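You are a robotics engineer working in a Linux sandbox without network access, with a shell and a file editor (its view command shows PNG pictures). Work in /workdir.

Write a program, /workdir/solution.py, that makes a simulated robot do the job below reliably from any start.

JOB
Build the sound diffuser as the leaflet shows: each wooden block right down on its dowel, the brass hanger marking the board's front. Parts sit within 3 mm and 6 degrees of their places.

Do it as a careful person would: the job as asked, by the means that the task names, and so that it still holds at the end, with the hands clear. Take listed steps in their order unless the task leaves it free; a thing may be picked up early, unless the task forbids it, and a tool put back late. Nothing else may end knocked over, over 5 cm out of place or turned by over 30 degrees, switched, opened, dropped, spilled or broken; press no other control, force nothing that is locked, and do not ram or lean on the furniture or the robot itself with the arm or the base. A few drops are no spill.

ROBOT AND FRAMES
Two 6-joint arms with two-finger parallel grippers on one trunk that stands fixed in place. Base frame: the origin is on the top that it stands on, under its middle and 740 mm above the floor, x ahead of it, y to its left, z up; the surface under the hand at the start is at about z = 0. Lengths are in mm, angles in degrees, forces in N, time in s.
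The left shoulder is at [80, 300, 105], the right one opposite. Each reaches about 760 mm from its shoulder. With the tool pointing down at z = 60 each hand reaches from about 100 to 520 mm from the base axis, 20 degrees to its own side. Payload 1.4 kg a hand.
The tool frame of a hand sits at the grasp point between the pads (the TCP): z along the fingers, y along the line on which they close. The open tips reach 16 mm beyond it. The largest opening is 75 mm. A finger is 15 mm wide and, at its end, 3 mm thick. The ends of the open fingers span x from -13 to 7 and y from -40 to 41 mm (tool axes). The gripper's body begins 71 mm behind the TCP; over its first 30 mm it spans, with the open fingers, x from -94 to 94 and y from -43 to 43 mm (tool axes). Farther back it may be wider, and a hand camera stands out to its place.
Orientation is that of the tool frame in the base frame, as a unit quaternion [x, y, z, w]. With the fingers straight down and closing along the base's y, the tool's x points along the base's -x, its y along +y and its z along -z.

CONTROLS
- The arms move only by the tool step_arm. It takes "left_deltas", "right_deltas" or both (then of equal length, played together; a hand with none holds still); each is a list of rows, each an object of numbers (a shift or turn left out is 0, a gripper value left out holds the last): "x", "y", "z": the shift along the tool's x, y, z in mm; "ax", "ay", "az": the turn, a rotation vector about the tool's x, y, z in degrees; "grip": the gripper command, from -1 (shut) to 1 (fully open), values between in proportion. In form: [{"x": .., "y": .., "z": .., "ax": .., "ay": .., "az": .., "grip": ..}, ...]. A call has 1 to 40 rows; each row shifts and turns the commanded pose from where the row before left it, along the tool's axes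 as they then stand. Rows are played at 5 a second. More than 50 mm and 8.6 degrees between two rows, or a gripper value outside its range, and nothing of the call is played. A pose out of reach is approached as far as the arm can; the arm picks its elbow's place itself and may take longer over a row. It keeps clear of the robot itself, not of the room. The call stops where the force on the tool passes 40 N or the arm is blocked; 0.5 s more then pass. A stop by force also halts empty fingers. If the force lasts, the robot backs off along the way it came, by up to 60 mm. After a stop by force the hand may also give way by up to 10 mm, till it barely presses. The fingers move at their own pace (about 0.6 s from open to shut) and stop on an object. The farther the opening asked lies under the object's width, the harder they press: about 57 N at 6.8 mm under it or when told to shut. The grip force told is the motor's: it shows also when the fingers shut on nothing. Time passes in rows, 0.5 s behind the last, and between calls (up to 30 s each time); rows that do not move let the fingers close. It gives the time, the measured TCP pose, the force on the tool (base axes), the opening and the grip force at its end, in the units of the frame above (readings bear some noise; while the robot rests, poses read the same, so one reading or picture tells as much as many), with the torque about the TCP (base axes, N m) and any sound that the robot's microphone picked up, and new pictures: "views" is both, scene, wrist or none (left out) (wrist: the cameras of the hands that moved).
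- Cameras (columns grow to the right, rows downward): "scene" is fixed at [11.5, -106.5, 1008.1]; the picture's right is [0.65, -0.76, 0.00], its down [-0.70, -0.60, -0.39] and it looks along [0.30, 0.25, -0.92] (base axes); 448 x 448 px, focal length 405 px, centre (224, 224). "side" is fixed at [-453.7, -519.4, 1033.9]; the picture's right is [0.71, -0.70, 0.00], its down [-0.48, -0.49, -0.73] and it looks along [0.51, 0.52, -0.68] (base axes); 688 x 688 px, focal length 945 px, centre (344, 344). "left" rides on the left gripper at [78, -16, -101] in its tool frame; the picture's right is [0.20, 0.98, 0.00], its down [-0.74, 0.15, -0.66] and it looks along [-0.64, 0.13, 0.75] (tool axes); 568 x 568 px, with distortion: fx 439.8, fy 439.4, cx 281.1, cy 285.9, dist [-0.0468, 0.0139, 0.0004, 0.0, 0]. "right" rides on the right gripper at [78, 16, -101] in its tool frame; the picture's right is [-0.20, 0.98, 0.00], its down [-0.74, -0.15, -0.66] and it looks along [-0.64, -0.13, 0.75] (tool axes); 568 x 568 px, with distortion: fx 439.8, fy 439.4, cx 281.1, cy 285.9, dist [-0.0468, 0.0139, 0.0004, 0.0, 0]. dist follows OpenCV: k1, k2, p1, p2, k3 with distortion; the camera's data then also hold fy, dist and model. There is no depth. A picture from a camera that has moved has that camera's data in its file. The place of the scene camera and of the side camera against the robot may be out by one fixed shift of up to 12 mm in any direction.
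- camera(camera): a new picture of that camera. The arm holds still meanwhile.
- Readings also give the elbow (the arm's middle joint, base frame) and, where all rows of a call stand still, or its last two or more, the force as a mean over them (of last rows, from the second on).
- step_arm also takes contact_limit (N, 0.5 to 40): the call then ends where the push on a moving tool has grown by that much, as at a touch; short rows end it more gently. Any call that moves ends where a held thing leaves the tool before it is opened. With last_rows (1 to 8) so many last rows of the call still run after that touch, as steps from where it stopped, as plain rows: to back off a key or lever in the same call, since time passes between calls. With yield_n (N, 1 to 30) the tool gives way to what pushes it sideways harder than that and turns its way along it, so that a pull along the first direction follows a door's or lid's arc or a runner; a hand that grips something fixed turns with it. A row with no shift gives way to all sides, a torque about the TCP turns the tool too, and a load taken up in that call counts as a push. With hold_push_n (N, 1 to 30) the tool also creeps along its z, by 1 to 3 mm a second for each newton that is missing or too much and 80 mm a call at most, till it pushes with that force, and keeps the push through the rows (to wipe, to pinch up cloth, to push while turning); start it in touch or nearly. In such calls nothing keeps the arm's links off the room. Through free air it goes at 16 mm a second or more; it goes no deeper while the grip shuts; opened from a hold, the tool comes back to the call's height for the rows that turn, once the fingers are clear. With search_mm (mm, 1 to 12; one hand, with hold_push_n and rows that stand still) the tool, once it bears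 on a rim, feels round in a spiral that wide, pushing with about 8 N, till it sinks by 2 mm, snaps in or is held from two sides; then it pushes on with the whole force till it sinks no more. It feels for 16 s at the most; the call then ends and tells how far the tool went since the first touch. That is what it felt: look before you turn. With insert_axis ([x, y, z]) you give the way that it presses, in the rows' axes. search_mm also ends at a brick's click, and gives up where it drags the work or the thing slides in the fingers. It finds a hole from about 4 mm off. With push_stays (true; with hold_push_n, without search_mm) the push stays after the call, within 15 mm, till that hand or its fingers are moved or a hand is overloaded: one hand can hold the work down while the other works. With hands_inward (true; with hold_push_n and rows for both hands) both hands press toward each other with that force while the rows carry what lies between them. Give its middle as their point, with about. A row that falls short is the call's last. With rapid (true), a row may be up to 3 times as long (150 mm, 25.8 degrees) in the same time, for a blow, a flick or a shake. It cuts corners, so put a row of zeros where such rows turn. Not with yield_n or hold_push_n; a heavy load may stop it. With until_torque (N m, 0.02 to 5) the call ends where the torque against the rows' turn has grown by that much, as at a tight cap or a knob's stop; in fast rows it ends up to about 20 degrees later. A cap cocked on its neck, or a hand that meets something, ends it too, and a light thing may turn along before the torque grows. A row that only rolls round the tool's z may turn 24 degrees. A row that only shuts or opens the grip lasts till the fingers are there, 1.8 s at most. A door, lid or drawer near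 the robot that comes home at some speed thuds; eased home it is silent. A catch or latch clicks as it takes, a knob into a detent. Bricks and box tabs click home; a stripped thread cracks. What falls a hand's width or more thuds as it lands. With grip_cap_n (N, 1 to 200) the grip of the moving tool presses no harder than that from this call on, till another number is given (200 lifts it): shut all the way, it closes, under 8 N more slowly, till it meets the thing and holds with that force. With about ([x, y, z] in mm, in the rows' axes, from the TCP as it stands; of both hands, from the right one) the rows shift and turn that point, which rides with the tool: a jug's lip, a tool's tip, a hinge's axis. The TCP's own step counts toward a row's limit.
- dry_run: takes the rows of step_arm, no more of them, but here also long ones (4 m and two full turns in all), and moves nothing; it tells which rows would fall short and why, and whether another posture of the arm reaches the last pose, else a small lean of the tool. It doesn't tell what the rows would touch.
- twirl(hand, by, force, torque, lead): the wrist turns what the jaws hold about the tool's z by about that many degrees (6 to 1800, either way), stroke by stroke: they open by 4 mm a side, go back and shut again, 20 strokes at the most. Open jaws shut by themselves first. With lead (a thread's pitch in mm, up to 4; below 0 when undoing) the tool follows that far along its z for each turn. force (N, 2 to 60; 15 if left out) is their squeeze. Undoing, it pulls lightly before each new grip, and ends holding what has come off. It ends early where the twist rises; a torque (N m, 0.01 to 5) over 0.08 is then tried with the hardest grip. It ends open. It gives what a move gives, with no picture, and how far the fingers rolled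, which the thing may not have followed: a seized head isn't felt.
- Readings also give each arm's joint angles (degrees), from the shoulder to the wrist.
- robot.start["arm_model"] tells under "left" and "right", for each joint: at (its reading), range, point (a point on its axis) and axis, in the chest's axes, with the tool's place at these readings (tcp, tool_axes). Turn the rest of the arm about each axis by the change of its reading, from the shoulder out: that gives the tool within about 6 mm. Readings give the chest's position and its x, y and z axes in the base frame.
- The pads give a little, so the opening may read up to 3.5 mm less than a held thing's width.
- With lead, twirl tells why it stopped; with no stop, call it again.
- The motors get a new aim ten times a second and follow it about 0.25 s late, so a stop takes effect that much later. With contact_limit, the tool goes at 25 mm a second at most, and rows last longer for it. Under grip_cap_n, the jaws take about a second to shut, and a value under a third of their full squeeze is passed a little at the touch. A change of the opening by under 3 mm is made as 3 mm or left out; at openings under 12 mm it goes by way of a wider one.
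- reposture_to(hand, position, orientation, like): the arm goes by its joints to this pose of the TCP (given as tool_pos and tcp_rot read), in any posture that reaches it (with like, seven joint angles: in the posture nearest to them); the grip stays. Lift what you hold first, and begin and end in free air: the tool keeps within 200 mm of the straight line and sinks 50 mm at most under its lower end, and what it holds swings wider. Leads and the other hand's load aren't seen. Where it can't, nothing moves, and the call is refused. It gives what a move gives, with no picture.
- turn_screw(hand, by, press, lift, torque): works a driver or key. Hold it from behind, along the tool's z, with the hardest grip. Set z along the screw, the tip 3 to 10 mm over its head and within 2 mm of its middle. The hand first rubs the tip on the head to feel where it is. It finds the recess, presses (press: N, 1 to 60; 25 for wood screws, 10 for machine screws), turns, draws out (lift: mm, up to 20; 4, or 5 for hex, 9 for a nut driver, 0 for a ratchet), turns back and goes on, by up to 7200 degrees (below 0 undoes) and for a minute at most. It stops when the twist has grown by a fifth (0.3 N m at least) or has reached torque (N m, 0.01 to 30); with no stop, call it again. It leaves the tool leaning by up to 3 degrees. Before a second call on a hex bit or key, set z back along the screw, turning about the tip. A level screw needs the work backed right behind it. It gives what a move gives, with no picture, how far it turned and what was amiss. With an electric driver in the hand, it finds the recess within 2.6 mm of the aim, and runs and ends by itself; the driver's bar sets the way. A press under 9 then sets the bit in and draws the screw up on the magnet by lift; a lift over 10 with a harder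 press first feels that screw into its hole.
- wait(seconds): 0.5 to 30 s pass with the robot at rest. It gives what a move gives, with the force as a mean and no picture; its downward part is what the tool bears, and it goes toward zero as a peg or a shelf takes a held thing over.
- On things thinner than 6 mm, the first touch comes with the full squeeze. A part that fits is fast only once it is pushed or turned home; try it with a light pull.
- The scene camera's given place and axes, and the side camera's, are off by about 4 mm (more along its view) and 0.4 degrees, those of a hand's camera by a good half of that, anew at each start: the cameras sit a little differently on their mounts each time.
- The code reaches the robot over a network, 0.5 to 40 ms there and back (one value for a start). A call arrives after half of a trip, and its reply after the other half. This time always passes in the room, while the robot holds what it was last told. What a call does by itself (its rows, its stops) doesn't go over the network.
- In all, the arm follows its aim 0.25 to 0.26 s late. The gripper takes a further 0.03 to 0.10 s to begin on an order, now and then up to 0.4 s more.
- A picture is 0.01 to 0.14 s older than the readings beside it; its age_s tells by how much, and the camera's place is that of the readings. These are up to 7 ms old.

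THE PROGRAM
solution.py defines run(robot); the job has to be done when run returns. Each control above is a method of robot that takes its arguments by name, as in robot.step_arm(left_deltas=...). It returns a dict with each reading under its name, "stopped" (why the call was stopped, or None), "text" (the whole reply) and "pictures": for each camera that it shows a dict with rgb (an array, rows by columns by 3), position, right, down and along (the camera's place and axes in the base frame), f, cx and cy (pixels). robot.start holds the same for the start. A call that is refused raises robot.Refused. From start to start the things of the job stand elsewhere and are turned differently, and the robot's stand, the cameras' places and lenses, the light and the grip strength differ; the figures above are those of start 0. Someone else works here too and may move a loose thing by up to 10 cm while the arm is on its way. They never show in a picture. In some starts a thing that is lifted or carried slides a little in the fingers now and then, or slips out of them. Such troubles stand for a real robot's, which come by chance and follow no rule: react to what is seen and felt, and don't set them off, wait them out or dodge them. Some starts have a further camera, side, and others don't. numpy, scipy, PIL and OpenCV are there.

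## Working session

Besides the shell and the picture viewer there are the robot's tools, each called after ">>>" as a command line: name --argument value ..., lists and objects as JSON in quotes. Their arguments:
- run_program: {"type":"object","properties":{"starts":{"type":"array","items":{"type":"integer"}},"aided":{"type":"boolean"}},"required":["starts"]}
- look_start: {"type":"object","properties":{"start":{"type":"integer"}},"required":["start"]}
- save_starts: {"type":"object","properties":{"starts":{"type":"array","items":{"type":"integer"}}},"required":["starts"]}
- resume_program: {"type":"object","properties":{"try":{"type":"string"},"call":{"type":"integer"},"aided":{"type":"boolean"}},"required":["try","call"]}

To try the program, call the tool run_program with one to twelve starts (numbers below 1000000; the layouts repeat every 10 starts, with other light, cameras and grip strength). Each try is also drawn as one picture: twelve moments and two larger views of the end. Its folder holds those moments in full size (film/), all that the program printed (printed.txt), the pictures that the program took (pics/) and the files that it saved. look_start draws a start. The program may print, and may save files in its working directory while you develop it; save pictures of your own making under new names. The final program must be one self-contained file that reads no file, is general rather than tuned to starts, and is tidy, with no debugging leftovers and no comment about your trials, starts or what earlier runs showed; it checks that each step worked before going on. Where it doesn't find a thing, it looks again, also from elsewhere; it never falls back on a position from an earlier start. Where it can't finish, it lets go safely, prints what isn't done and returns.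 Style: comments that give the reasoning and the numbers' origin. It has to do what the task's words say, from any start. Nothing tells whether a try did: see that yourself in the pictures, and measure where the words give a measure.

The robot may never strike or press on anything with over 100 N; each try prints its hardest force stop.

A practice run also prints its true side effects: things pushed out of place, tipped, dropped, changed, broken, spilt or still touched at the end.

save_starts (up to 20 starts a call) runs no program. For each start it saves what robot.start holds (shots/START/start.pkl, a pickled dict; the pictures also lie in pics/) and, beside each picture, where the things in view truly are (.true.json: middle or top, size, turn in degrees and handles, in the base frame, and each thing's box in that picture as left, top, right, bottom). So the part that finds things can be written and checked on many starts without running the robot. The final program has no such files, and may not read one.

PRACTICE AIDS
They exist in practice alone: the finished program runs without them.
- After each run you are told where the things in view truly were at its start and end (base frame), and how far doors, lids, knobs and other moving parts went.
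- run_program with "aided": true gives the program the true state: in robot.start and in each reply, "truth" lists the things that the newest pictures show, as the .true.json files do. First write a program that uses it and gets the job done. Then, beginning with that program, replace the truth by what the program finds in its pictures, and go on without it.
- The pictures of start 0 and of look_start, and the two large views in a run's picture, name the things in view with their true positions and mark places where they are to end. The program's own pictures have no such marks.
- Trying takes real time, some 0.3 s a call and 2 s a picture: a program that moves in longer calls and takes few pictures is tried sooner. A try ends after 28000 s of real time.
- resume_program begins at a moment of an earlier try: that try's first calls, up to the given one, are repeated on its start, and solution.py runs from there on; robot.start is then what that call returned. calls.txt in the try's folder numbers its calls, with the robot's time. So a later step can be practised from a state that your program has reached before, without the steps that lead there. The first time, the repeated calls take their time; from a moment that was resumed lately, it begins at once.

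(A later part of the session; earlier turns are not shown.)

```bash
cd /workdir && cat src/e_chain.py src/f_arm.py
```

```text
# --------------------------------------------------------------------------------------
# An arm's geometry
# --------------------------------------------------------------------------------------
def angle_about(axis, start, end):
    """The turn about a unit axis that takes start's direction to end's."""
    across = start[[1, 2, 0]] * end[[2, 0, 1]] - start[[2, 0, 1]] * end[[1, 2, 0]]
    return np.arctan2(axis @ across, start @ end - (axis @ start) * (axis @ end))


class Chain:
    """Six joints: a swivel, three parallel hinges, and two whose axes meet at the wrist.

    Angles are radians from the posture that the robot's model describes.
    """

    def __init__(self, start, side):
        model = {key: np.array(value, float) for key, value in start["arm_model"][side].items()}
        real = length(model["axis"]) > 0.5      # the model lists a seventh joint without an axis
        chest = pose(squared_up(np.transpose(start["chest axes"])), start["chest position"])
        self.limits = np.radians(model["range"] - model["at"][:, None])[real].T
        self.points = apply(chest, model["point"][real])
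        self.axes = unit(model["axis"][real] @ chest[:3, :3].T)
        self.tool = chest @ pose(squared_up(model["tool_axes"].T), model["tcp"])
        self.wrist = self.points[4] + self.axes[4] * (self.axes[4] @ (self.points[5] - self.points[4]))
        # A nearly straight elbow follows its command badly, so keep it bent by 25 degrees.
        upper, fore = np.diff(self.points[1:4], axis=0)
        self.limits[0, 2] = np.radians(25) - angle_about(self.axes[2], upper, fore)
        # Near its limits the fifth joint lines the sixth up with the fourth; stay well short.
        self.limits[:, 4] *= 0.75

    def hinge(self, index, angle):
        rotation = turn(self.axes[index] * angle)
        return pose(rotation, self.points[index] - rotation @ self.points[index])

    def links(self, angles):
        """How each link has moved from the model's posture."""
        return list(itertools.accumulate(map(self.hinge, range(6), angles), np.matmul))

    def tool_at(self, angles):
        return self.links(angles)[-1] @ self.tool

    def angles_for(self, tool):
        """The joint angles, elbow up and limits aside, that put the tool at this pose."""
        (base, shoulder, elbow, knuckle), (up, normal, _, _, tilt_axis, roll_axis) = \
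            self.points[:4], self.axes
        motion = tool @ inverse(self.tool)
        swivel = angle_about(up, self.wrist - base, apply(motion, self.wrist) - base)
        motion = self.hinge(0, -swivel) @ motion
        pointing = motion[:3, :3] @ roll_axis
        pitch = angle_about(normal, roll_axis, pointing)
        hand = turn(normal * pitch)
        tilt = angle_about(tilt_axis, roll_axis, pointing @ hand)
        roll = angle_about(roll_axis, tilt_axis,
                           motion[:3, :3] @ tilt_axis @ hand @ turn(tilt_axis * tilt))
        span = apply(motion, self.wrist) + hand @ (knuckle - self.wrist) - shoulder
        upper, fore = elbow - shoulder, knuckle - elbow
        cosine = (span @ span - upper @ upper - fore @ fore) / (2 * length(upper) * length(fore))
        bend = np.arccos(np.clip(cosine, -1, 1)) - angle_about(normal, upper, fore)
        lift = angle_about(normal, upper + turn(normal * bend) @ fore, span)
        return np.array([swivel, lift, bend, pitch - lift - bend, tilt, roll])


# --------------------------------------------------------------------------------------
# An arm: where its tool truly is, and how to move it
# --------------------------------------------------------------------------------------
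DOWN = np.diag([-1.0, 1.0, -1.0])       # fingers down, the hand's camera on the near side
OPEN = 75.0
SAG = 13.0                  # the command lies about this far above the tool
LIMIT_MARGIN = np.radians(2)
MOST_ROWS = 40              # in one call
LINK_RADIUS = 47.0          # covers the links and their motors in the fixed camera's pictures


def leaning(yaw, lean):
    """A tool's rotation with the fingertips swung forward, away from the hand's camera."""
    return about_z(yaw) @ about_y(-lean) @ DOWN


def rows_through(poses):
    """The rows of step_arm that lead from each of these tool poses to the next."""
    steps = [twist_between(inverse(here) @ there, np.eye(4))
             for here, there in zip(poses, poses[1:])]
    names = "x", "y", "z", "ax", "ay", "az"
    return [dict(zip(names, np.r_[step[:3], np.degrees(step[3:])].tolist())) for step in steps]


class Arm:
    """The readings come from the motors, so they miss the true pose by degrees.

    A Kalman filter learns 18 errors from the pictures: the joints' zeros, the hand's seat
    on the wrist and the arm's seat in the world.  They explain a look to about SCATTER;
    what they leave of the last look is kept as a residual for the moves that follow it.
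    """
    SCATTER = spread(0.7, 0.15)
    PRIOR = linalg.block_diag(np.radians(2) * np.eye(6), spread(2, 0.5),
                              spread((8, 8, 4), (0.7, 0.7, 1)))

    def __init__(self, robot, side):
        self.robot, self.side = robot, side
        self.sign = 1 if side == "left" else -1
        self.chain = Chain(robot.start, side)
        self.errors, self.residual, self.covariance = np.zeros(18), np.zeros(6), None
        self.uncalibrate()
        self.load = self.grasp = None       # the block that it holds, and its pose in the tool
        self.note(robot.start)
        self.told_mount = inverse(self.reading) @ View(robot.start["pictures"][side]).pose
        self.mount, self.mount_support = self.told_mount, 0
        self.parked = self.shut = False

    def note(self, reply):
        turned = Rotation.from_quat(reply[self.side + "_tcp_rot"]).as_matrix()
        self.reading = pose(turned, reply[self.side + "_tool_pos"])
        self.opening = reply[self.side + "_gripper_width"]

    # ----- calibration -----
    def uncalibrate(self):
        self.covariance, self.calibrated = self.PRIOR @ self.PRIOR.T, False

    def tool_at(self, angles, errors=None):
        """The true pose of the tool when the joints read these angles."""
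        errors = self.errors if errors is None else errors
        hand, stand = nudged(np.eye(4), errors[6:12]), nudged(np.eye(4), errors[12:])
        return nudged(stand @ self.chain.tool_at(angles + errors[:6]) @ hand, self.residual)

    def angles_for(self, tool):
        hand = nudged(np.eye(4), self.errors[6:12])
        ideal = inverse(self.stand) @ nudged(tool, -self.residual) @ inverse(hand)
        return self.chain.angles_for(ideal) - self.errors[:6]

    @property
    def stand(self):
        return nudged(np.eye(4), self.errors[12:])

    @property
    def foot(self):
        """Where the swivel's axis meets the table."""
        return apply(self.stand, self.chain.points[0])[:2]

    @property
    def angles(self):
        return self.chain.angles_for(self.reading)

    @property
    def pose(self):
        return self.tool_at(self.angles)

    def expectation(self):
        """Where the filter puts the camera, how that varies with the errors, and its doubt."""
        residual, self.residual = self.residual, np.zeros(6)
        angles = self.angles
        camera = self.tool_at(angles) @ self.mount
        slope = np.transpose([twist_between(self.tool_at(angles, self.errors + step) @ self.mount,
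                                            camera) / 1e-4 for step in 1e-4 * np.eye(18)])
        self.residual = residual
        return camera, slope, slope @ self.covariance @ slope.T + self.SCATTER @ self.SCATTER.T

    def learn(self, camera, covariance):
        """Takes in the camera's pose from a fit whose prior was the expectation."""
        expected, slope, before = self.expectation()
        gain = self.covariance @ slope.T @ np.linalg.inv(before)
        self.errors = self.errors + gain @ twist_between(camera, expected)
        self.covariance = self.covariance - gain @ (before - covariance) @ gain.T
        self.trust(camera)

    def trust(self, camera):
        self.residual = np.zeros(6)
        self.residual = twist_between(camera @ inverse(self.mount), self.pose)

    def picture(self):
        view = View(self.robot.camera(camera=self.side)["pictures"][self.side])
        if self.mount_support < 0.75 and self.opening > OPEN - 1:
            self.find_fingers(view)
        view.pose = self.pose @ self.mount
        view.mask(Fingers(self.opening).hulls(), self.mount)
        return view

    def find_fingers(self, view):
        """The camera sits some 3 mm off its told place; the open fingers show by how much."""
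        fingers = Fingers(OPEN)
        for ahead in range(-10, 11, 2):
            view.pose = self.told_mount @ pose(position=(0, 0, ahead))
            _, shift = view.best_shift(view.samples([fingers]), 24)
            view.pose = view.pose @ pose(position=np.r_[-shift / view.focal * length(view.eye), 0])
            _, share = fit(view, spread(3, 0.3), [fingers], (4, 3, 2, 2),
                           priors=[self.told_mount, fingers.pose]).support(fingers)
            if share > max(0.55, self.mount_support):
                self.mount, self.mount_support = view.pose, share

    # ----- reach -----
    def slack(self, tool):
        """For each joint, how far it stays from its limits with the tool at this pose."""
        angles = self.angles_for(raised(tool, SAG))
        return np.minimum(angles - self.chain.limits[0], self.chain.limits[1] - angles) - LIMIT_MARGIN

    def objection_to(self, path):
        """The robot halts a hand well short of its own body.  Asks whether it would on this
        path of joint angles; returns its reason, or None."""
        picks = np.linspace(0, len(path) - 1, min(len(path), MOST_ROWS)).round().astype(int)
        rows = rows_through([self.chain.tool_at(path[pick]) for pick in picks])
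        text = self.robot.dry_run(**{self.side + "_deltas": rows})["text"]
        return text if "fall short" in text else None

    def leaned_into_reach(self, tool):
        """The wrist can't fold far enough to point straight down when high or far out."""
        for _ in range(6):
            lack = -self.slack(tool)[3]
            if lack <= 0:
                break
            hinge = self.chain.hinge(0, self.angles_for(tool)[0])[:3, :3] @ self.chain.axes[3]
            tool = nudged(tool, np.r_[0, 0, 0, -hinge * (0.6 * lack + 0.004)])
        return tool

    # ----- moving -----
    def play(self, rows, **options):
        """Returns whether the arm was stopped or fell short."""
        reply = self.robot.step_arm(**{self.side + "_deltas": rows}, **options)
        self.note(reply)
        if self.load and self.opening < min(HEIGHT.values()) - 6:
            self.load = None
            raise Trouble("the block slipped out of the fingers")
        return reply["stopped"] or "out of reach" in reply["text"]

    def rows(self, path, speed):
        """Rows through a path of joint angles, at about speed mm or 6.8 degrees a row.

        The command is offset from the reading by sag and friction.  A path that begins
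        at the reading carries that offset along, whatever it is.
        """
        poses = [self.chain.tool_at(angles) for angles in path]
        twists = np.array([twist_between(*pair) for pair in zip(poses[1:], poses)])
        times = np.maximum(length(twists[:, :3]) / speed, np.degrees(length(twists[:, 3:])) / 6.8)
        times = np.cumsum(np.r_[0, times + 1e-6])
        # Starting and ending slowly keeps the soft arm from swinging.  It makes a middle
        # row up to 1.24 times as long, which stays within the robot's 50 mm and 8.6 degrees.
        count = int(np.ceil(times[-1] * 1.35))
        pace = np.minimum(np.minimum(np.arange(count), np.arange(count)[::-1]) + 1, 3)
        marks = np.interp(np.cumsum(pace) / pace.sum() * times[-1], times, range(len(poses)))
        legs = np.minimum(marks.astype(int), len(twists) - 1)
        return rows_through([poses[0]] + [nudged(poses[leg], twists[leg] * (mark - leg))
                                          for leg, mark in zip(legs, marks)])

    def follow(self, path, speed=40, opening=None, **options):
        """Returns whether the arm was stopped on the way."""
        rows = self.rows(path, speed)
        if opening:
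            rows[len(rows) // 2]["grip"] = 2 * opening / OPEN - 1
        return any(self.play(rows[at:at + MOST_ROWS], **options)
                   for at in range(0, len(rows), MOST_ROWS))

    def line(self, goal, start=None, speed=20, **options):
        """Goes straight to the goal.  start is the last aim, if the tool is held off it."""
        start = self.pose if start is None else start
        shares = np.linspace(0, 1, 2 + int(length(twist_between(goal, start)[:3]) / 40))
        return self.follow([self.angles_for(blend(start, goal, share)) for share in shares],
                           speed, **options)

    def press(self, goal, depths, sunk):
        """Aims ever deeper under the goal till the tool is sunk mm below it.

        The arm is a spring of about 1 N/mm, and friction alone holds it up by as much as
        6 mm.  What it is held up by beyond that is eased off again.
        """
        aim = self.pose
        for depth in depths:
            start, aim = aim, raised(goal, -depth)
            if self.line(aim, start, speed=8):
                return False
            arrived = goal[2, 3] - self.pose[2, 3] > sunk
            if arrived:
                break
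        if self.pose[2, 3] - aim[2, 3] > 7:
            self.line(raised(self.pose, -3), aim)
        return arrived

    def settle(self, goal, slop, tries=2, point=np.eye(4)):
        """Steps toward the goal till a point of the tool is within slop of its place.

        Friction leaves each step about 1 mm off sideways and 2 mm in height.
        """
        for attempt in range(tries + 1):
            miss = twist_between(goal @ point, self.pose @ point)
            if length(miss[:2]) < slop and abs(miss[2]) < slop + 1.2 and length(miss[3:]) < 0.025:
                return True
            if attempt < tries:
                self.line(goal)
        return length(miss[:3]) < slop + 2.5

    def grip(self, opening):
        self.shut = opening == 0
        self.play([{"grip": 2 * min(opening, OPEN) / OPEN - 1}])

    def skin(self):
        """Points on the hand and on what it holds, in the tool's frame."""
        points = Fingers(self.opening).skin()
        return np.vstack([points, apply(self.grasp, self.load.skin())]) if self.load else points

    def joints(self, angles):
        """Shoulder, elbow, knuckle, wrist, and the motor that juts out 70 mm ahead of it."""
        chain = self.chain
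        links = [self.stand @ link for link in chain.links(angles + self.errors[:6])]
        return np.vstack([*(apply(links[k], chain.points[k]) for k in (1, 2, 3)),
                          apply(links[3], [chain.wrist, chain.wrist + 70 * chain.axes[4]])])

    def hulls(self):
        """Convex sets of points that cover the arm."""
        shoulder, elbow, knuckle, wrist, motor = self.joints(self.angles)
        limbs = ((shoulder, elbow), (elbow, knuckle), (knuckle, wrist, motor))
        ball = LINK_RADIUS * unit(grid(*[(-1, 0, 1)] * 3))
        return [np.vstack([joint + ball for joint in limb]) for limb in limbs] \
            + [apply(self.pose, self.skin())]
```

```bash
cd /workdir && cat src/g_bench.py
```

```text
# --------------------------------------------------------------------------------------
# What is known to be on the table, and keeping that up to date
# --------------------------------------------------------------------------------------
LOOSE = spread((2, 2, 0.2), (0.2, 0.2, 3))          # doubt of a block seen before
SEATED = spread(0.3, (0.3, 0.3, 1.5))               # of one on its dowel, against the board
STRAY = spread((1.5, 1.5, 2), 2)                    # of one that lies on the board somehow
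BOARD_DOUBT = spread((0.4, 0.4, 0.1), (0.05, 0.05, 0.2))
IN_HAND = ((3, 0.6, 4), (0.6, 6, 0.6))              # the pads fix y, and turns about x and z
TURNED_OVER = pose(about_y(180))
TOLERANCE = (2.2, 4.5)      # mm and degrees: three quarters of what the job allows


def distinct_best(frames, scores, count):
    """The best-scoring poses that lie 2.5 mm or more from each other."""
    for _ in range(count):
        best = frames[scores.argmax()]
        yield best
        scores = np.where(length(frames[:, :3, 3] - best[:3, 3]) > 2.5, scores, -np.inf)


def camera_guesses(view, bodies, doubt):
    """Camera poses to start a fit from, and its reaches: as expected, then far from that.

    Most of a camera's error only shifts the picture, and a shift is quickly searched.
    What remains (roll and distance) is tried by draws from the camera's doubt.
    """
    start, middle = view.pose, view.eye + view.pose[:3, 2] * 230
    yield start, (8, 6, 4, 3, 2, 2)
    coarse = view.reduced(3)
    pixel = coarse.project(middle, start)
    slope = np.transpose([coarse.project(middle, nudged(start, 0.01 * step)) - pixel
                          for step in doubt.T]) / 0.01
    gain = doubt @ np.linalg.pinv(slope)

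    def aimed(frame, at):
        """The likeliest change of the camera's pose that shows the middle at this pixel."""
        for _ in range(2):
            frame = nudged(frame, gain @ (at - coarse.project(middle, frame)))
        return frame

    def best(frames, at, reach):
        found = []
        for frame in frames:
            coarse.pose = aimed(frame, at)
            score, shift = coarse.best_shift(coarse.samples(bodies), reach)
            found.append((score, aimed(coarse.pose, at + shift), at + shift))
        return sorted(found, key=lambda entry: -entry[0])

    draws = np.random.default_rng(0).normal(size=(40, 6)) @ doubt.T
    reach = int(np.clip(3.5 * np.linalg.norm(slope, 2), 10, 50))
    for _, frame, at in best([nudged(start, draw) for draw in draws], pixel, reach)[:4]:
        nearby = [frame] + [nudged(frame, 0.6 * draw) for draw in draws[:20]]
        yield best(nearby, at, 4)[0][1], (12, 8, 6, 4, 3, 2, 2)


class Bench:
    def __init__(self, robot):
        self.robot = robot
        self.arms = [Arm(robot, side) for side in ("left", "right")]
        # Till it is found, the board is kept out of sight, under the table.
        self.board, self.board_found = Board(pose(position=-1000 * UP)), False
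        self.leaflet = None
        self.blocks = []        # those whose places are known; a held one is not among them
        self.bare = None        # the fixed camera's last view, and where it showed bare table
        self.place_fixtures()

    def place_fixtures(self):
        """The trunk's foot, collar and mast, and the arms' feet, measured in pictures."""
        self.fixtures = [Post((0, 0), 50, 45), Post((0, 0), 33, 90), Post((0, 0), 24, 1000)]
        for arm in self.arms:
            self.fixtures += [Post(arm.foot, 42, 140), Plate(arm.foot)]

    def things(self, but=()):
        return [body for body in (self.board, self.leaflet, *self.fixtures, *self.blocks)
                if body and body not in but]

    def seated(self):
        return [block for block in self.blocks if block.cell]

    def loose(self):
        return [block for block in self.blocks if not block.cell]

    def empty_cells(self, colour):
        taken = [block.cell for block in self.seated()]
        return [cell for cell, wanted in self.board.plan.items()
                if wanted == colour and cell not in taken]

    def unfinished(self):
        """The colours that are still to be placed, in the leaflet's order."""
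        return [colour for colour in HEIGHT if self.empty_cells(colour)]

    def lacking(self, colour):
        """How many blocks of a colour the plan needs beyond the known ones."""
        known = self.loose() + [arm.load for arm in self.arms if arm.load]
        return len(self.empty_cells(colour)) - sum(block.colour == colour for block in known)

    def sought(self):
        """The colours of the blocks whose places are not known, the plainest first."""
        return [colour for colour in ("red", "blue", "white", "black") if self.lacking(colour) > 0]

    def all_found(self):
        return self.board_found and self.leaflet and not self.sought()

    # ----- room -----
    def ceiling(self):
        """The height of the tallest thing that the hands may pass over."""
        top = max([block.top() for block in self.blocks] + [HEIGHT["black"]])
        # A block whose place is not known may stand on a dowel's tip, or lie on other blocks.
        return top + DOWEL_TOP * (not self.all_found())

    def clearance(self, points, but=()):
        """The least distance from the points to the table and to anything on it."""
        low, high, least = points.min(0), points.max(0), points[:, 2].min()
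        for body in self.things(but):
            if body.distance((low + high) / 2) < length(high - low) / 2 + least:
                least = min(least, body.distance(points).min())
        return least

    def hand_clearance(self, tool, opening, but):
        points = apply(tool, Fingers(opening).skin())
        dowels = [cell_middle(cell, DOWEL_TOP - DOWEL_RADIUS) for cell in self.board.plan]
        tips = points[points[:, 2] < DOWEL_TOP + 15]
        to_dowels = length(tips[:, None] - apply(self.board.pose, dowels)).min(initial=np.inf)
        return min(self.clearance(points, but), to_dowels - DOWEL_RADIUS)

    def free_spots(self):
        """Places where a block could be set down, the best for both arms first."""
        spots, (view, bare) = lattice(((160, -240), (460, 260)), 20, 0), self.bare
        room = np.min([body.distance(spots + (0, 0, 12)) for body in self.things()], axis=0)
        reach = np.max([length((spots - arm.chain.points[0])[:, :2]) for arm in self.arms], axis=0)
        seen_bare = view.pick(bare, view.project(spots[:, None] + square_ring(22, 0))).mean(1)
        merit, chosen = np.minimum(room, 75) - 0.4 * np.maximum(reach, 360) + 40 * seen_bare, []
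        for index in np.argsort(-merit):
            if room[index] > 45 and all(length(spots[index] - spot) > 35 for spot in chosen):
                chosen.append(spots[index])
        return chosen

    # ----- the whole table -----
    def overview(self, camera):
        """A picture from a fixed camera, with the arms left out."""
        view = View(self.robot.camera(camera=camera)["pictures"][camera])
        view.mask([hull for arm in self.arms for hull in arm.hulls()])
        if camera == "scene":
            shares = view.colour_shares()
            self.bare = view, shares["table"] + shares["shade"]
        return view

    def find_kit(self, view):
        """Looks for the board and the leaflet if need be; returns whether both are known."""
        shares = view.colour_shares()
        if not self.board_found:
            self.board_found = find_board(view, shares, self.board, self.seated())
        if not self.leaflet:
            self.leaflet, self.board.plan = read_leaflet(view, shares)
        return self.board_found and self.leaflet

    def find_laid_out(self, view):
        """Finds the blocks as they were laid out: all standing, well apart."""
        for colour in self.sought():
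            self.blocks += find_standing(view, colour, self.lacking(colour), self.things())

    def hints(self, view):
        """Where an overview shows what may be a missing block.  At 14 pixels a block's
        width, it can't tell for sure, nor how the block lies."""
        for colour in self.sought():
            quest, places = Quest(view, colour, self.things()), []
            blocks = [Block(colour, frame) for way in (STANDING, LYING, ANY_WAY)
                      for frame in itertools.islice(quest.guesses(way), 12)]
            for block in sorted(blocks, key=lambda block: -quest.evidence(block, LOOSE, (3, 2))):
                place = block.pose[:3, 3]
                if len(places) < 2 + self.lacking(colour) \
                        and all(length(place - other) > 50 for other in places):
                    places.append(place)
                    yield place

    def moved(self, view):
        """The things that an overview shows to have left their places.

        Where they have not, 0.65 or more of their edges are seen as a rule.
        """
        gone = []
        groups = [[self.board, *self.seated()]] if self.board_found else []
        for bodies in groups + [[block] for block in self.loose()]:
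            copies = [copy.copy(body) for body in bodies]
            for body in copies:
                body.doubt, body.base = (LOOSE, None) if body is copies[0] else (FIXED, copies[0])
            count, share = fit(view, FIXED, copies, (3, 2), self.things(but=bodies)).support(*copies)
            if bodies[0] is not self.board:
                left = count > 25 and share < 0.4
            else:
                left = count > 100 and share < 0.5 \
                    or count > 500 and not within(copies[0].pose, self.board.pose, 3.5, 2)
            if left:
                gone.append(bodies[0])
        return gone

    def forget(self, bodies):
        self.blocks = [block for block in self.blocks if block not in bodies]
        self.board_found = self.board_found and self.board not in bodies

    # ----- the hands' cameras -----
    def search(self, view):
        """Looks in a hand's picture for the blocks whose places are not known."""
        for colour in self.sought():
            while self.lacking(colour) > 0:
                seats = [self.board.seat(cell) for cell in self.empty_cells(colour)]
                block = find_anyhow(view, colour, self.things(), seats)
                if not block:
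                    break
                self.blocks.append(block)
                self.appraise(view, block)

    def appraise(self, view, block):
        """Notes whether a block sits in its place, or else at which end its hole is."""
        for cell, quarter in itertools.product(self.empty_cells(block.colour), quarters(np.eye(4))):
            if within(block.pose, self.board.seat(cell) @ quarter, *TOLERANCE):
                block.cell, block.quarter, block.base = cell, quarter, self.board
                return
        for end in (block.pose, block.pose @ TURNED_OVER):
            holed = shows_hole(view, end @ pose(position=(0, 0, block.height / 2)), self.things([block]))
            if holed is not None:
                block.pose, block.hole_known = end @ TURNED_OVER if holed else end, True

    def measure_load(self, arm, view):
        """Finds how the held block sits in the fingers; returns whether it was seen there."""
        block, tool = arm.load, arm.pose
        prior, block.doubt = tool @ arm.grasp, spread(*IN_HAND, tool[:3, :3])
        # It may have slid or swung between the pads, farther than a fit would follow it.
        swings = [tool @ pose(about_y(angle)) @ arm.grasp for angle in range(-24, 25, 2)]
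        slides = grid(np.arange(-9, 9.1, 0.75), (0,), np.arange(-9, 21.1, 0.75)) @ tool[:3, :3].T
        frames = np.repeat(swings, len(slides), axis=0)
        frames[:, :3, 3] += np.tile(slides, (len(swings), 1))
        block.pose = prior
        scores, fits = view.edge_scores(block, frames, self.things()), []
        for start in (prior, *distinct_best(frames, scores, 3)):
            block.pose = start
            samples = fit(view, FIXED, [block], (5, 3, 2, 2), self.things(), [view.pose, prior])
            # Another start has to do clearly better than the grasp known so far.
            fits.append((samples.support(block)[1] - 0.1 * (start is not prior), block.pose))
        share, frame = max(fits, key=lambda entry: entry[0])
        block.pose = frame if share > 0.45 else prior
        arm.grasp = inverse(tool) @ block.pose
        view.mask([block.corners()])
        return share > 0.45

    def align(self, arm, view, bodies):
        """Fits the camera and the bodies to a hand's picture; returns the best fit's samples."""
        expected, _, covariance = arm.expectation()
        doubt, before = np.linalg.cholesky(covariance), [body.pose for body in bodies]
        priors = [expected] + [self.board.seat(body.cell) @ body.quarter if body.base else body.pose
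                               for body in bodies]
        fits = []
        for start, reaches in camera_guesses(view, bodies, doubt):
            view.pose = start
            samples = fit(view, doubt, bodies, reaches, self.things(but=bodies), priors)
            after = [body.pose for body in bodies]
            fits.append((samples.support(*bodies)[1], samples, view.pose, after))
            for body, frame in zip(bodies, before):
                body.pose = frame
            # Right fits bear out 0.6 to 0.9 of the points, wrong ones seldom 0.45.
            if fits[-1][0] > (0.62 if arm.calibrated else 0.75):
                break
            if arm.calibrated:          # it may be the board that has been pushed a little
                self.board.doubt = RESTING
        share, samples, camera, after = max(fits, key=lambda entry: entry[0])
        if share < (0.45 if arm.calibrated else 0.6):
            view.pose = arm.pose @ arm.mount
            samples.agree[:] = 0
            return samples
        view.pose = camera
        arm.learn(camera, samples.covariance[:6, :6])
        for body, frame in zip(bodies, after):
            count, support = samples.support(body)
            if body is self.board or body.base or (count > 15 and support > 0.45):
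                body.pose = frame
            elif count > 25 and support < 0.2:
                self.forget([body])
        return samples

    def look(self, arm, anchor=None):
        """Takes a picture and fixes the hand against the things in it.

        The anchor, a block or the board, has to be where it is expected.
        """
        view = arm.picture()
        held_as_known = not arm.load or self.measure_load(arm, view)
        blocks = [block for block in self.blocks
                  if block.cell or block is anchor or length(block.pose[:3, 3] - view.eye) < 330]
        self.board.doubt = BOARD_DOUBT
        for block in blocks:
            block.doubt = SEATED if block.cell else STRAY if not block.on_table() else \
                RESTING if block is anchor else LOOSE
        samples = self.align(arm, view, [self.board, *blocks])
        if anchor is self.board:
            count, share = samples.support(self.board, *self.seated())
            if not held_as_known:
                raise Trouble("the block is not seen in the fingers")
            if share < 0.45 and (count > 40 or not arm.load):   # a held block may hide it all
                raise Trouble("the board is not seen where it was")
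        elif anchor and samples.support(anchor)[1] < 0.45:
            self.forget([anchor])
            self.search(view)
            raise Trouble(f"the {anchor.colour} block is not where it was")
        elif anchor:
            self.appraise(view, anchor)
        return view
```

```bash
cd /workdir && cat src/h_plan.py
```

```text
# --------------------------------------------------------------------------------------
# Choosing the next move
# --------------------------------------------------------------------------------------
PAD_MIDDLE = np.array([-3.0, 0.0, 8.0])     # in the tool's frame
TIP = grid((-5, 6.5), (0,), (15.5,))        # the corners of a finger's end
HOVER = 20.0                # the gap at which the hand stops to look, over a block or the table
RELEASE_PLAY = 11.0         # how much wider than a block the fingers open to let it go
DOWEL = DOWEL_TOP - FLOOR
# A squat block, gripped close to the table, leaves the hand no room for a full quarter
# turn.  It may be let go on an edge, tilted by about half of what would tip it over.
TILT = {"white": 20, "red": 10, "blue": 0, "black": 0}

# The least room round the hand, and the fingers' play round a block that they take.  The
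# hand is placed to about 2 mm, so the tight leeway is a last resort.
Leeway = namedtuple("Leeway", "room play")
AMPLE, TIGHT = Leeway(4, 15), Leeway(2, 9)
# One end of a move: the block's pose there, how far the hand rises straight from it, the
# fingers' play, and the block that is taken or the cell that is filled.
Stop = namedtuple("Stop", "frame lift play block cell ease", defaults=(None, None, 0))
# The grasp is the tool's pose in the block's frame; the width is what the fingers span.
Move = namedtuple("Move", "merit grasp width arm source target", defaults=(None,) * 3)


def top_grasps(block):
    """The grasps by which a block that stands upright can go into its cell."""
    for lean, depth in itertools.product((-16, -8, 0, 8, 16, 24, 32, 42), (16, 26, 36)):
        if depth < block.height - 8:
            rotation = leaning(0, lean)
            z = block.height / 2 - depth - (TIP @ rotation.T)[:, 2].min()
            # A deep and nearly upright grasp holds a block best.
            yield Move(0.15 * depth - 0.01 * (lean - 6) ** 2,
                       pose(rotation, (-(rotation @ PAD_MIDDLE)[0], 0, z)), SIDE)


def any_grasps(block):
    """The grasps of a fallen block: across its sides, or across its ends if it is short."""
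    ways = [(leaning(0, lean), SIDE, end * max(block.height / 2 - 15, 3))
            for lean in range(-170, 181, 10) for end in (1, 0, -1)]
    if block.height + AMPLE.play < OPEN:
        ways += [(about_x(quarter) @ leaning(0, lean), block.height, 0)
                 for lean in range(-45, 45, 15) for quarter in (90, -90)]
    model = Block(block.colour, np.eye(4))
    # The shallowest grasp takes the top 11 mm, which clear the board's rim.
    for (rotation, width, along), shallow in itertools.product(ways, (0, 6, 14)):
        pad = -shallow * rotation[:, 2] * (1, 1, 0) + (0, 0, along)
        grasp = pose(rotation, pad - rotation @ PAD_MIDDLE)
        if model.distance(apply(grasp, Fingers(width + 20).skin())).min() > 8:
            yield Move(-abs(along) / 8 - (shallow / 6) ** 2, grasp, width)


def backed(tool, distance):
    """The tool drawn back as nearly upward as a block between its fingers lets it."""
    return shifted(tool, distance * unit(UP - tool[2, 1] * tool[:3, 1]))


def on_spot(block, spot, pitch, yaws):
    """The stops that put a block on a spot of the table: standing, or lying at a pitch of 90."""
    most = TILT[block.colour]
    for yaw, tilt in itertools.product(yaws, {0, most, -most}):
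        model = Block(block.colour, pose(about_z(yaw) @ about_y(pitch + tilt), spot))
        yield Stop(raised(model.pose, -model.bottom()), HOVER, RELEASE_PLAY, ease=-abs(tilt) / 5)


def standing_on(block, spot):
    """The stop that keeps a standing block upright."""
    return Stop(pose(position=spot + UP * block.height / 2), HOVER, RELEASE_PLAY)


def first(options):
    return next(filter(None, options), None)


def times_in(history, arm, tool):
    """How often a list of (arm, tool pose) has this hand turned so over this place."""
    return sum(arm is other and within(raised(before, tool[2, 3] - before[2, 3]), tool, 25, 20)
               for other, before in history)


class Planner:
    def __init__(self, bench):
        self.bench, self.leeway = bench, AMPLE
        # Where something did not work or was not seen, another turn of a hand may do better.
        self.failures, self.looks = [], []
        self.absent = None      # a block that is thought away
        self.ways = {}          # the robot's answers while one move is planned

    # ----- getting about -----
    def route(self, arm, goal, skin):
        """Joint angles that lead up over everything, across, and down to the goal; or None."""
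        def room(angles):
            return self.bench.clearance(apply(arm.tool_at(angles), skin))

        def climb(tool, floor):
            poses = [tool]
            while (lack := floor - apply(poses[-1], skin)[:, 2].min()) > 1 and len(poses) < 20:
                poses.append(arm.leaned_into_reach(raised(poses[-1], min(20, lack))))
            return [arm.angles_for(tool) for tool in poses]

        def path_by(detours, margin):
            floor = self.bench.ceiling() + margin
            up, down = climb(arm.pose, floor), climb(goal, floor)[::-1]
            corners = [up[-1], *[climb(tool, floor)[-1] for tool in detours], down[0]]
            across = [angles for start, end in zip(corners, corners[1:]) for angles in
                      np.linspace(start, end, 2 + int(abs(end - start).max() / 0.08))[1:]]
            if min(map(room, across)) > min(10, room(up[-1]), room(down[0])) - 1:
                return [*up, *across, *down[1:]]
            return None

        # If the trunk or the leaflet is in the direct way, go by the middle of the arm's reach.
        for detours in ([], [pose(leaning(-20 * arm.sign, 5), (300, 200 * arm.sign, 150))]):
            path = first(path_by(detours, margin) for margin in (14, 29, 44))
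            if path:
                objection = arm.objection_to(path)
                # The other arm, if it is still over the work, will have made way.
                busy = any(other is not arm and not other.parked for other in self.bench.arms)
                if not objection or busy and "other arm" in objection:
                    return path
        return None

    def has_way(self, move, stop):
        """Whether the hand gets to a stop with the block, and 10 mm beyond it to press."""
        tool = raised(stop.frame @ move.grasp, -10)
        key = move.arm.side, tool.round(1).tobytes()
        if key not in self.ways:
            load = apply(inverse(move.grasp), move.source.block.skin())
            skin = np.vstack([Fingers(move.width).skin(), load])
            self.ways[key] = bool(self.route(move.arm, tool, skin))
        return self.ways[key]

    # ----- looking -----
    def vantage(self, arm, place, yaw, lean, height):
        """The tool's pose that brings a place on the table to the middle of its picture."""
        back = about_z(yaw) @ (40 + 2.2 * lean, 0, 0)
        position = np.append((place - back)[:2], self.bench.ceiling() + height)
        return arm.leaned_into_reach(pose(leaning(yaw, lean), position))

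    def lookout(self, faces):
        """The arm and the tool's pose that best show one of the faces (middle, normal)."""
        options = []
        for arm, yaw, lean, (middle, normal) in itertools.product(
                self.bench.arms, range(-180, 180, 15), (10, 25), faces):
            tool = self.vantage(arm, middle, yaw, lean, 35)
            if arm.slack(tool).min() < 0 or self.bench.hand_clearance(tool, OPEN, ()) < 15:
                continue
            eye = apply(tool, arm.mount[:3, 3])
            patch = middle + 10 * normal + grid(*[(-9, 0, 9)] * 3)
            hidden = np.any([body.hides(eye, patch, 0) for body in self.bench.things()], axis=0)
            # A face is best seen within 45 degrees of head-on, and with the wrist straight.
            merit = min(unit(eye - middle) @ normal, 0.7) * (1 - hidden.mean()) \
                - 0.04 * length(arm.angles_for(tool)[4:]) - 0.3 * times_in(self.looks, arm, tool)
            options.append((merit, arm, tool))
        options.sort(key=lambda option: -option[0])
        return first((arm, tool) for _, arm, tool in options
                     if self.route(arm, tool, Fingers(OPEN).skin()))

    # ----- grasping -----
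    def ease(self, move, stop):
        """How comfortably the hand works at a stop and above it; None if not at all."""
        arm, tool = move.arm, stop.frame @ move.grasp
        # The fingers have to point down a little at least, and to let go of a block level.
        if tool[2, 2] > -0.3 or abs(tool[2, 1]) > (0.72 if stop.block else 0.1):
            return None
        above, failures = backed(tool, stop.lift), times_in(self.failures, arm, tool)
        slack = min(arm.slack(above).min(), arm.slack(tool).min())
        if slack < 0 or failures > 1:
            return None
        aside = [stop.block, self.absent]
        room = min(self.bench.hand_clearance(tool, move.width + stop.play, aside),
                   self.bench.clearance(arm.joints(arm.angles_for(tool))[2:]) - LINK_RADIUS)
        if room < self.leeway.room:
            return None
        ease = stop.ease + min(room, 12) + min(np.degrees(slack), 8) / 3 - 5 * failures
        if stop.block:          # the hand's camera has to see the block before it is taken
            eye = apply(above, arm.mount[:3, 3])
            hidden = [other.hides(eye, stop.block.corners(), 0) for other in self.bench.blocks
                      if other is not stop.block]
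            ease -= 12 * np.any(hidden, axis=0).mean()
        return ease

    def best_stop(self, move, stops):
        """The stop, turned by the quarter that suits the move's grasp best; None if none does."""
        options = []
        for stop in [stop._replace(frame=frame) for stop in stops for frame in quarters(stop.frame)]:
            if stop.block:
                tips = apply(stop.frame @ move.grasp, TIP)[:, 2].min()
                stop = stop._replace(lift=HOVER + stop.block.top() - tips)
            options.append(stop._replace(ease=self.ease(move, stop)))
        return max((stop for stop in options if stop.ease is not None),
                   key=lambda stop: stop.ease, default=None)

    def holds(self, blocks):
        """The ways to take hold of one of these blocks of a kind, as moves without a target."""
        sources = [Stop(block.pose, 0, self.leeway.play, block) for block in blocks]
        grasps = top_grasps(blocks[0]) if blocks[0].upright() else any_grasps(blocks[0])
        moves = [grasp._replace(arm=arm) for grasp in grasps for arm in self.bench.arms]
        return [move._replace(merit=move.merit + source.ease, source=source) for move in moves
                if (source := self.best_stop(move, sources))]

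    def best_move(self, holds, targets):
        targets = list(targets)
        moves = [hold._replace(merit=hold.merit + target.ease, target=target) for hold in holds
                 if (target := self.best_stop(hold, targets))]
        return first(move for move in sorted(moves, key=lambda move: -move.merit)
                     if self.has_way(move, move.source) and self.has_way(move, move.target))

    def stand_up(self, holds, block, spots):
        """The best of the holds that stands the block on one of the spots, the first first."""
        if block.upright():
            return first(self.best_move(holds, [standing_on(block, spot)]) for spot in spots)
        return first(self.best_move(holds, on_spot(block, spot, 0, range(0, 180, 45)))
                     for spot in spots)

    def to_table(self, block, spots):
        """A move that stands the block upright on one of the spots, or leads to that.

        A hand turns a block by little over 90 degrees.  One that lies badly for that, or is
        upside down, is first laid where a second move can stand it up.
        """
        holds = self.holds([block])

        def lay_down(spot, yaw):
            move = self.best_move(holds, on_spot(block, spot, 90, [yaw]))
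            if not move:
                return None
            laid = Block(block.colour, move.target.frame).levelled()
            return move if self.stand_up(self.holds([laid]), laid, [spot]) else None

        move = self.stand_up(holds, block, spots)
        if move or block.upright():
            return move
        return first(lay_down(spot, yaw) for spot in spots for yaw in range(0, 360, 45))

    def moves_for(self, blocks, seats):
        """Moves that bring one of these blocks nearer to its seat, the most direct first."""
        spots = self.bench.free_spots()[:10]
        ready = [block for block in blocks if block.upright()]
        if ready:
            holds = self.holds(ready)
            yield self.best_move(holds, seats)
            # No grasp suits both a block and its seat: hand it over by way of the table.
            for spot in spots:
                stood = Block(ready[0].colour, standing_on(ready[0], spot).frame)
                if self.best_move(self.holds([stood]), seats):
                    yield self.stand_up(holds, stood, [spot])
        for block in sorted(blocks, key=lambda block: -block.top()):
            if not block.upright():
                yield self.to_table(block, spots)

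    def clearing_moves(self, blocks, seats):
        """Moves that take a neighbour of these blocks, or of their seats, out of the way."""
        places = np.array([block.pose for block in blocks] + [seat.frame for seat in seats])

        def gap(place):
            return length(places[:, :2, 3] - place[:2]).min()

        def gain(other):
            """What its absence would open up: a whole move, or at least more holds."""
            self.absent = other
            holds = [hold for block in blocks for hold in self.holds([block])]
            whole = self.best_move([hold for hold in holds if hold.source.block.upright()], seats)
            self.absent = None
            return bool(whole), len(holds), -gap(other.pose[:3, 3])

        # The hand reaches 94 mm from its fingers; a block farther off is not in its way.
        near = [other for other in self.bench.loose()
                if other not in blocks and gap(other.pose[:3, 3]) < 120]
        spots = [spot for spot in self.bench.free_spots() if gap(spot) > 130][:8]
        for other in sorted(near, key=gain, reverse=True):
            yield self.to_table(other, spots)

    def next_move(self, colour):
        bench, self.ways = self.bench, {}
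        # What lies on the board or on other blocks is in the way of everything else.
        blocks, seats = [block for block in bench.loose() if not block.on_table()], []
        if not blocks:
            blocks = [block for block in bench.loose() if block.colour == colour]
            seats = [Stop(bench.board.seat(cell), self.levels(cell)[0] + 8, RELEASE_PLAY, cell=cell)
                     for cell in bench.empty_cells(colour)]
        if not blocks:
            raise Trouble(f"no {colour} block is found")
        for leeway in (AMPLE, TIGHT):
            self.leeway = leeway
            move = first(self.moves_for(blocks, seats)) or first(self.clearing_moves(blocks, seats))
            if move:
                return move
        # Start afresh: the blocks may have been mismeasured, and the failures mere chance.
        bench.forget(blocks)
        self.failures.clear()
        raise Trouble(f"no {blocks[0].colour} block can be taken to its place")

    def resting_place(self, arm):
        """The pose in which the held block can be put on the table, standing if possible."""
        block, spots = arm.load, self.bench.free_spots()
        self.leeway, self.ways = TIGHT, {}
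        hold = Move(0, inverse(arm.grasp), arm.opening, arm, Stop(block.pose, 0, 0, block))
        choices = itertools.chain(
            ([standing_on(block, spot)] for spot in spots),
            (on_spot(block, spot, pitch, range(0, 360, 45)) for pitch in (0, 90) for spot in spots))
        for stops in choices:
            stop = self.best_stop(hold, stops)
            if stop and self.has_way(hold, stop):
                return stop.frame
        raise Trouble("there is no room to put the block down")

    # ----- going down among the seated blocks -----
    def neighbours(self, cell):
        return [block for block in self.bench.seated()
                if abs(np.subtract(block.cell, cell)).max() == 1]

    def levels(self, cell):
        """The heights over the floor at which a block going into this cell meets something."""
        return sorted({block.height for block in self.neighbours(cell)} | {DOWEL}, reverse=True)

    def berth(self, block, cell, level):
        """The sideways shift that gives the neighbours' tops at this level the widest berth.

        It may bring the block against a taller neighbour, whose side then guides it.
        """
        seat = self.bench.board.seat(cell)
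        shifts = grid(*[np.linspace(-3, 3, 13)] * 2, (0,)) @ seat[:3, :3].T
        outline = apply(seat, square_ring(SIDE / 2, -block.height / 2 + level - 3))
        merit = -0.25 * length(shifts)
        for other in self.neighbours(cell):
            gap = other.distance(shifts[:, None] + outline).min(1)
            if other.height > level:
                merit += 3 * np.minimum(gap - 0.2, 0)
            elif other.height == level:
                merit += np.minimum(gap, 3.5)
        return shifts[merit.argmax()] * (level > DOWEL)
```

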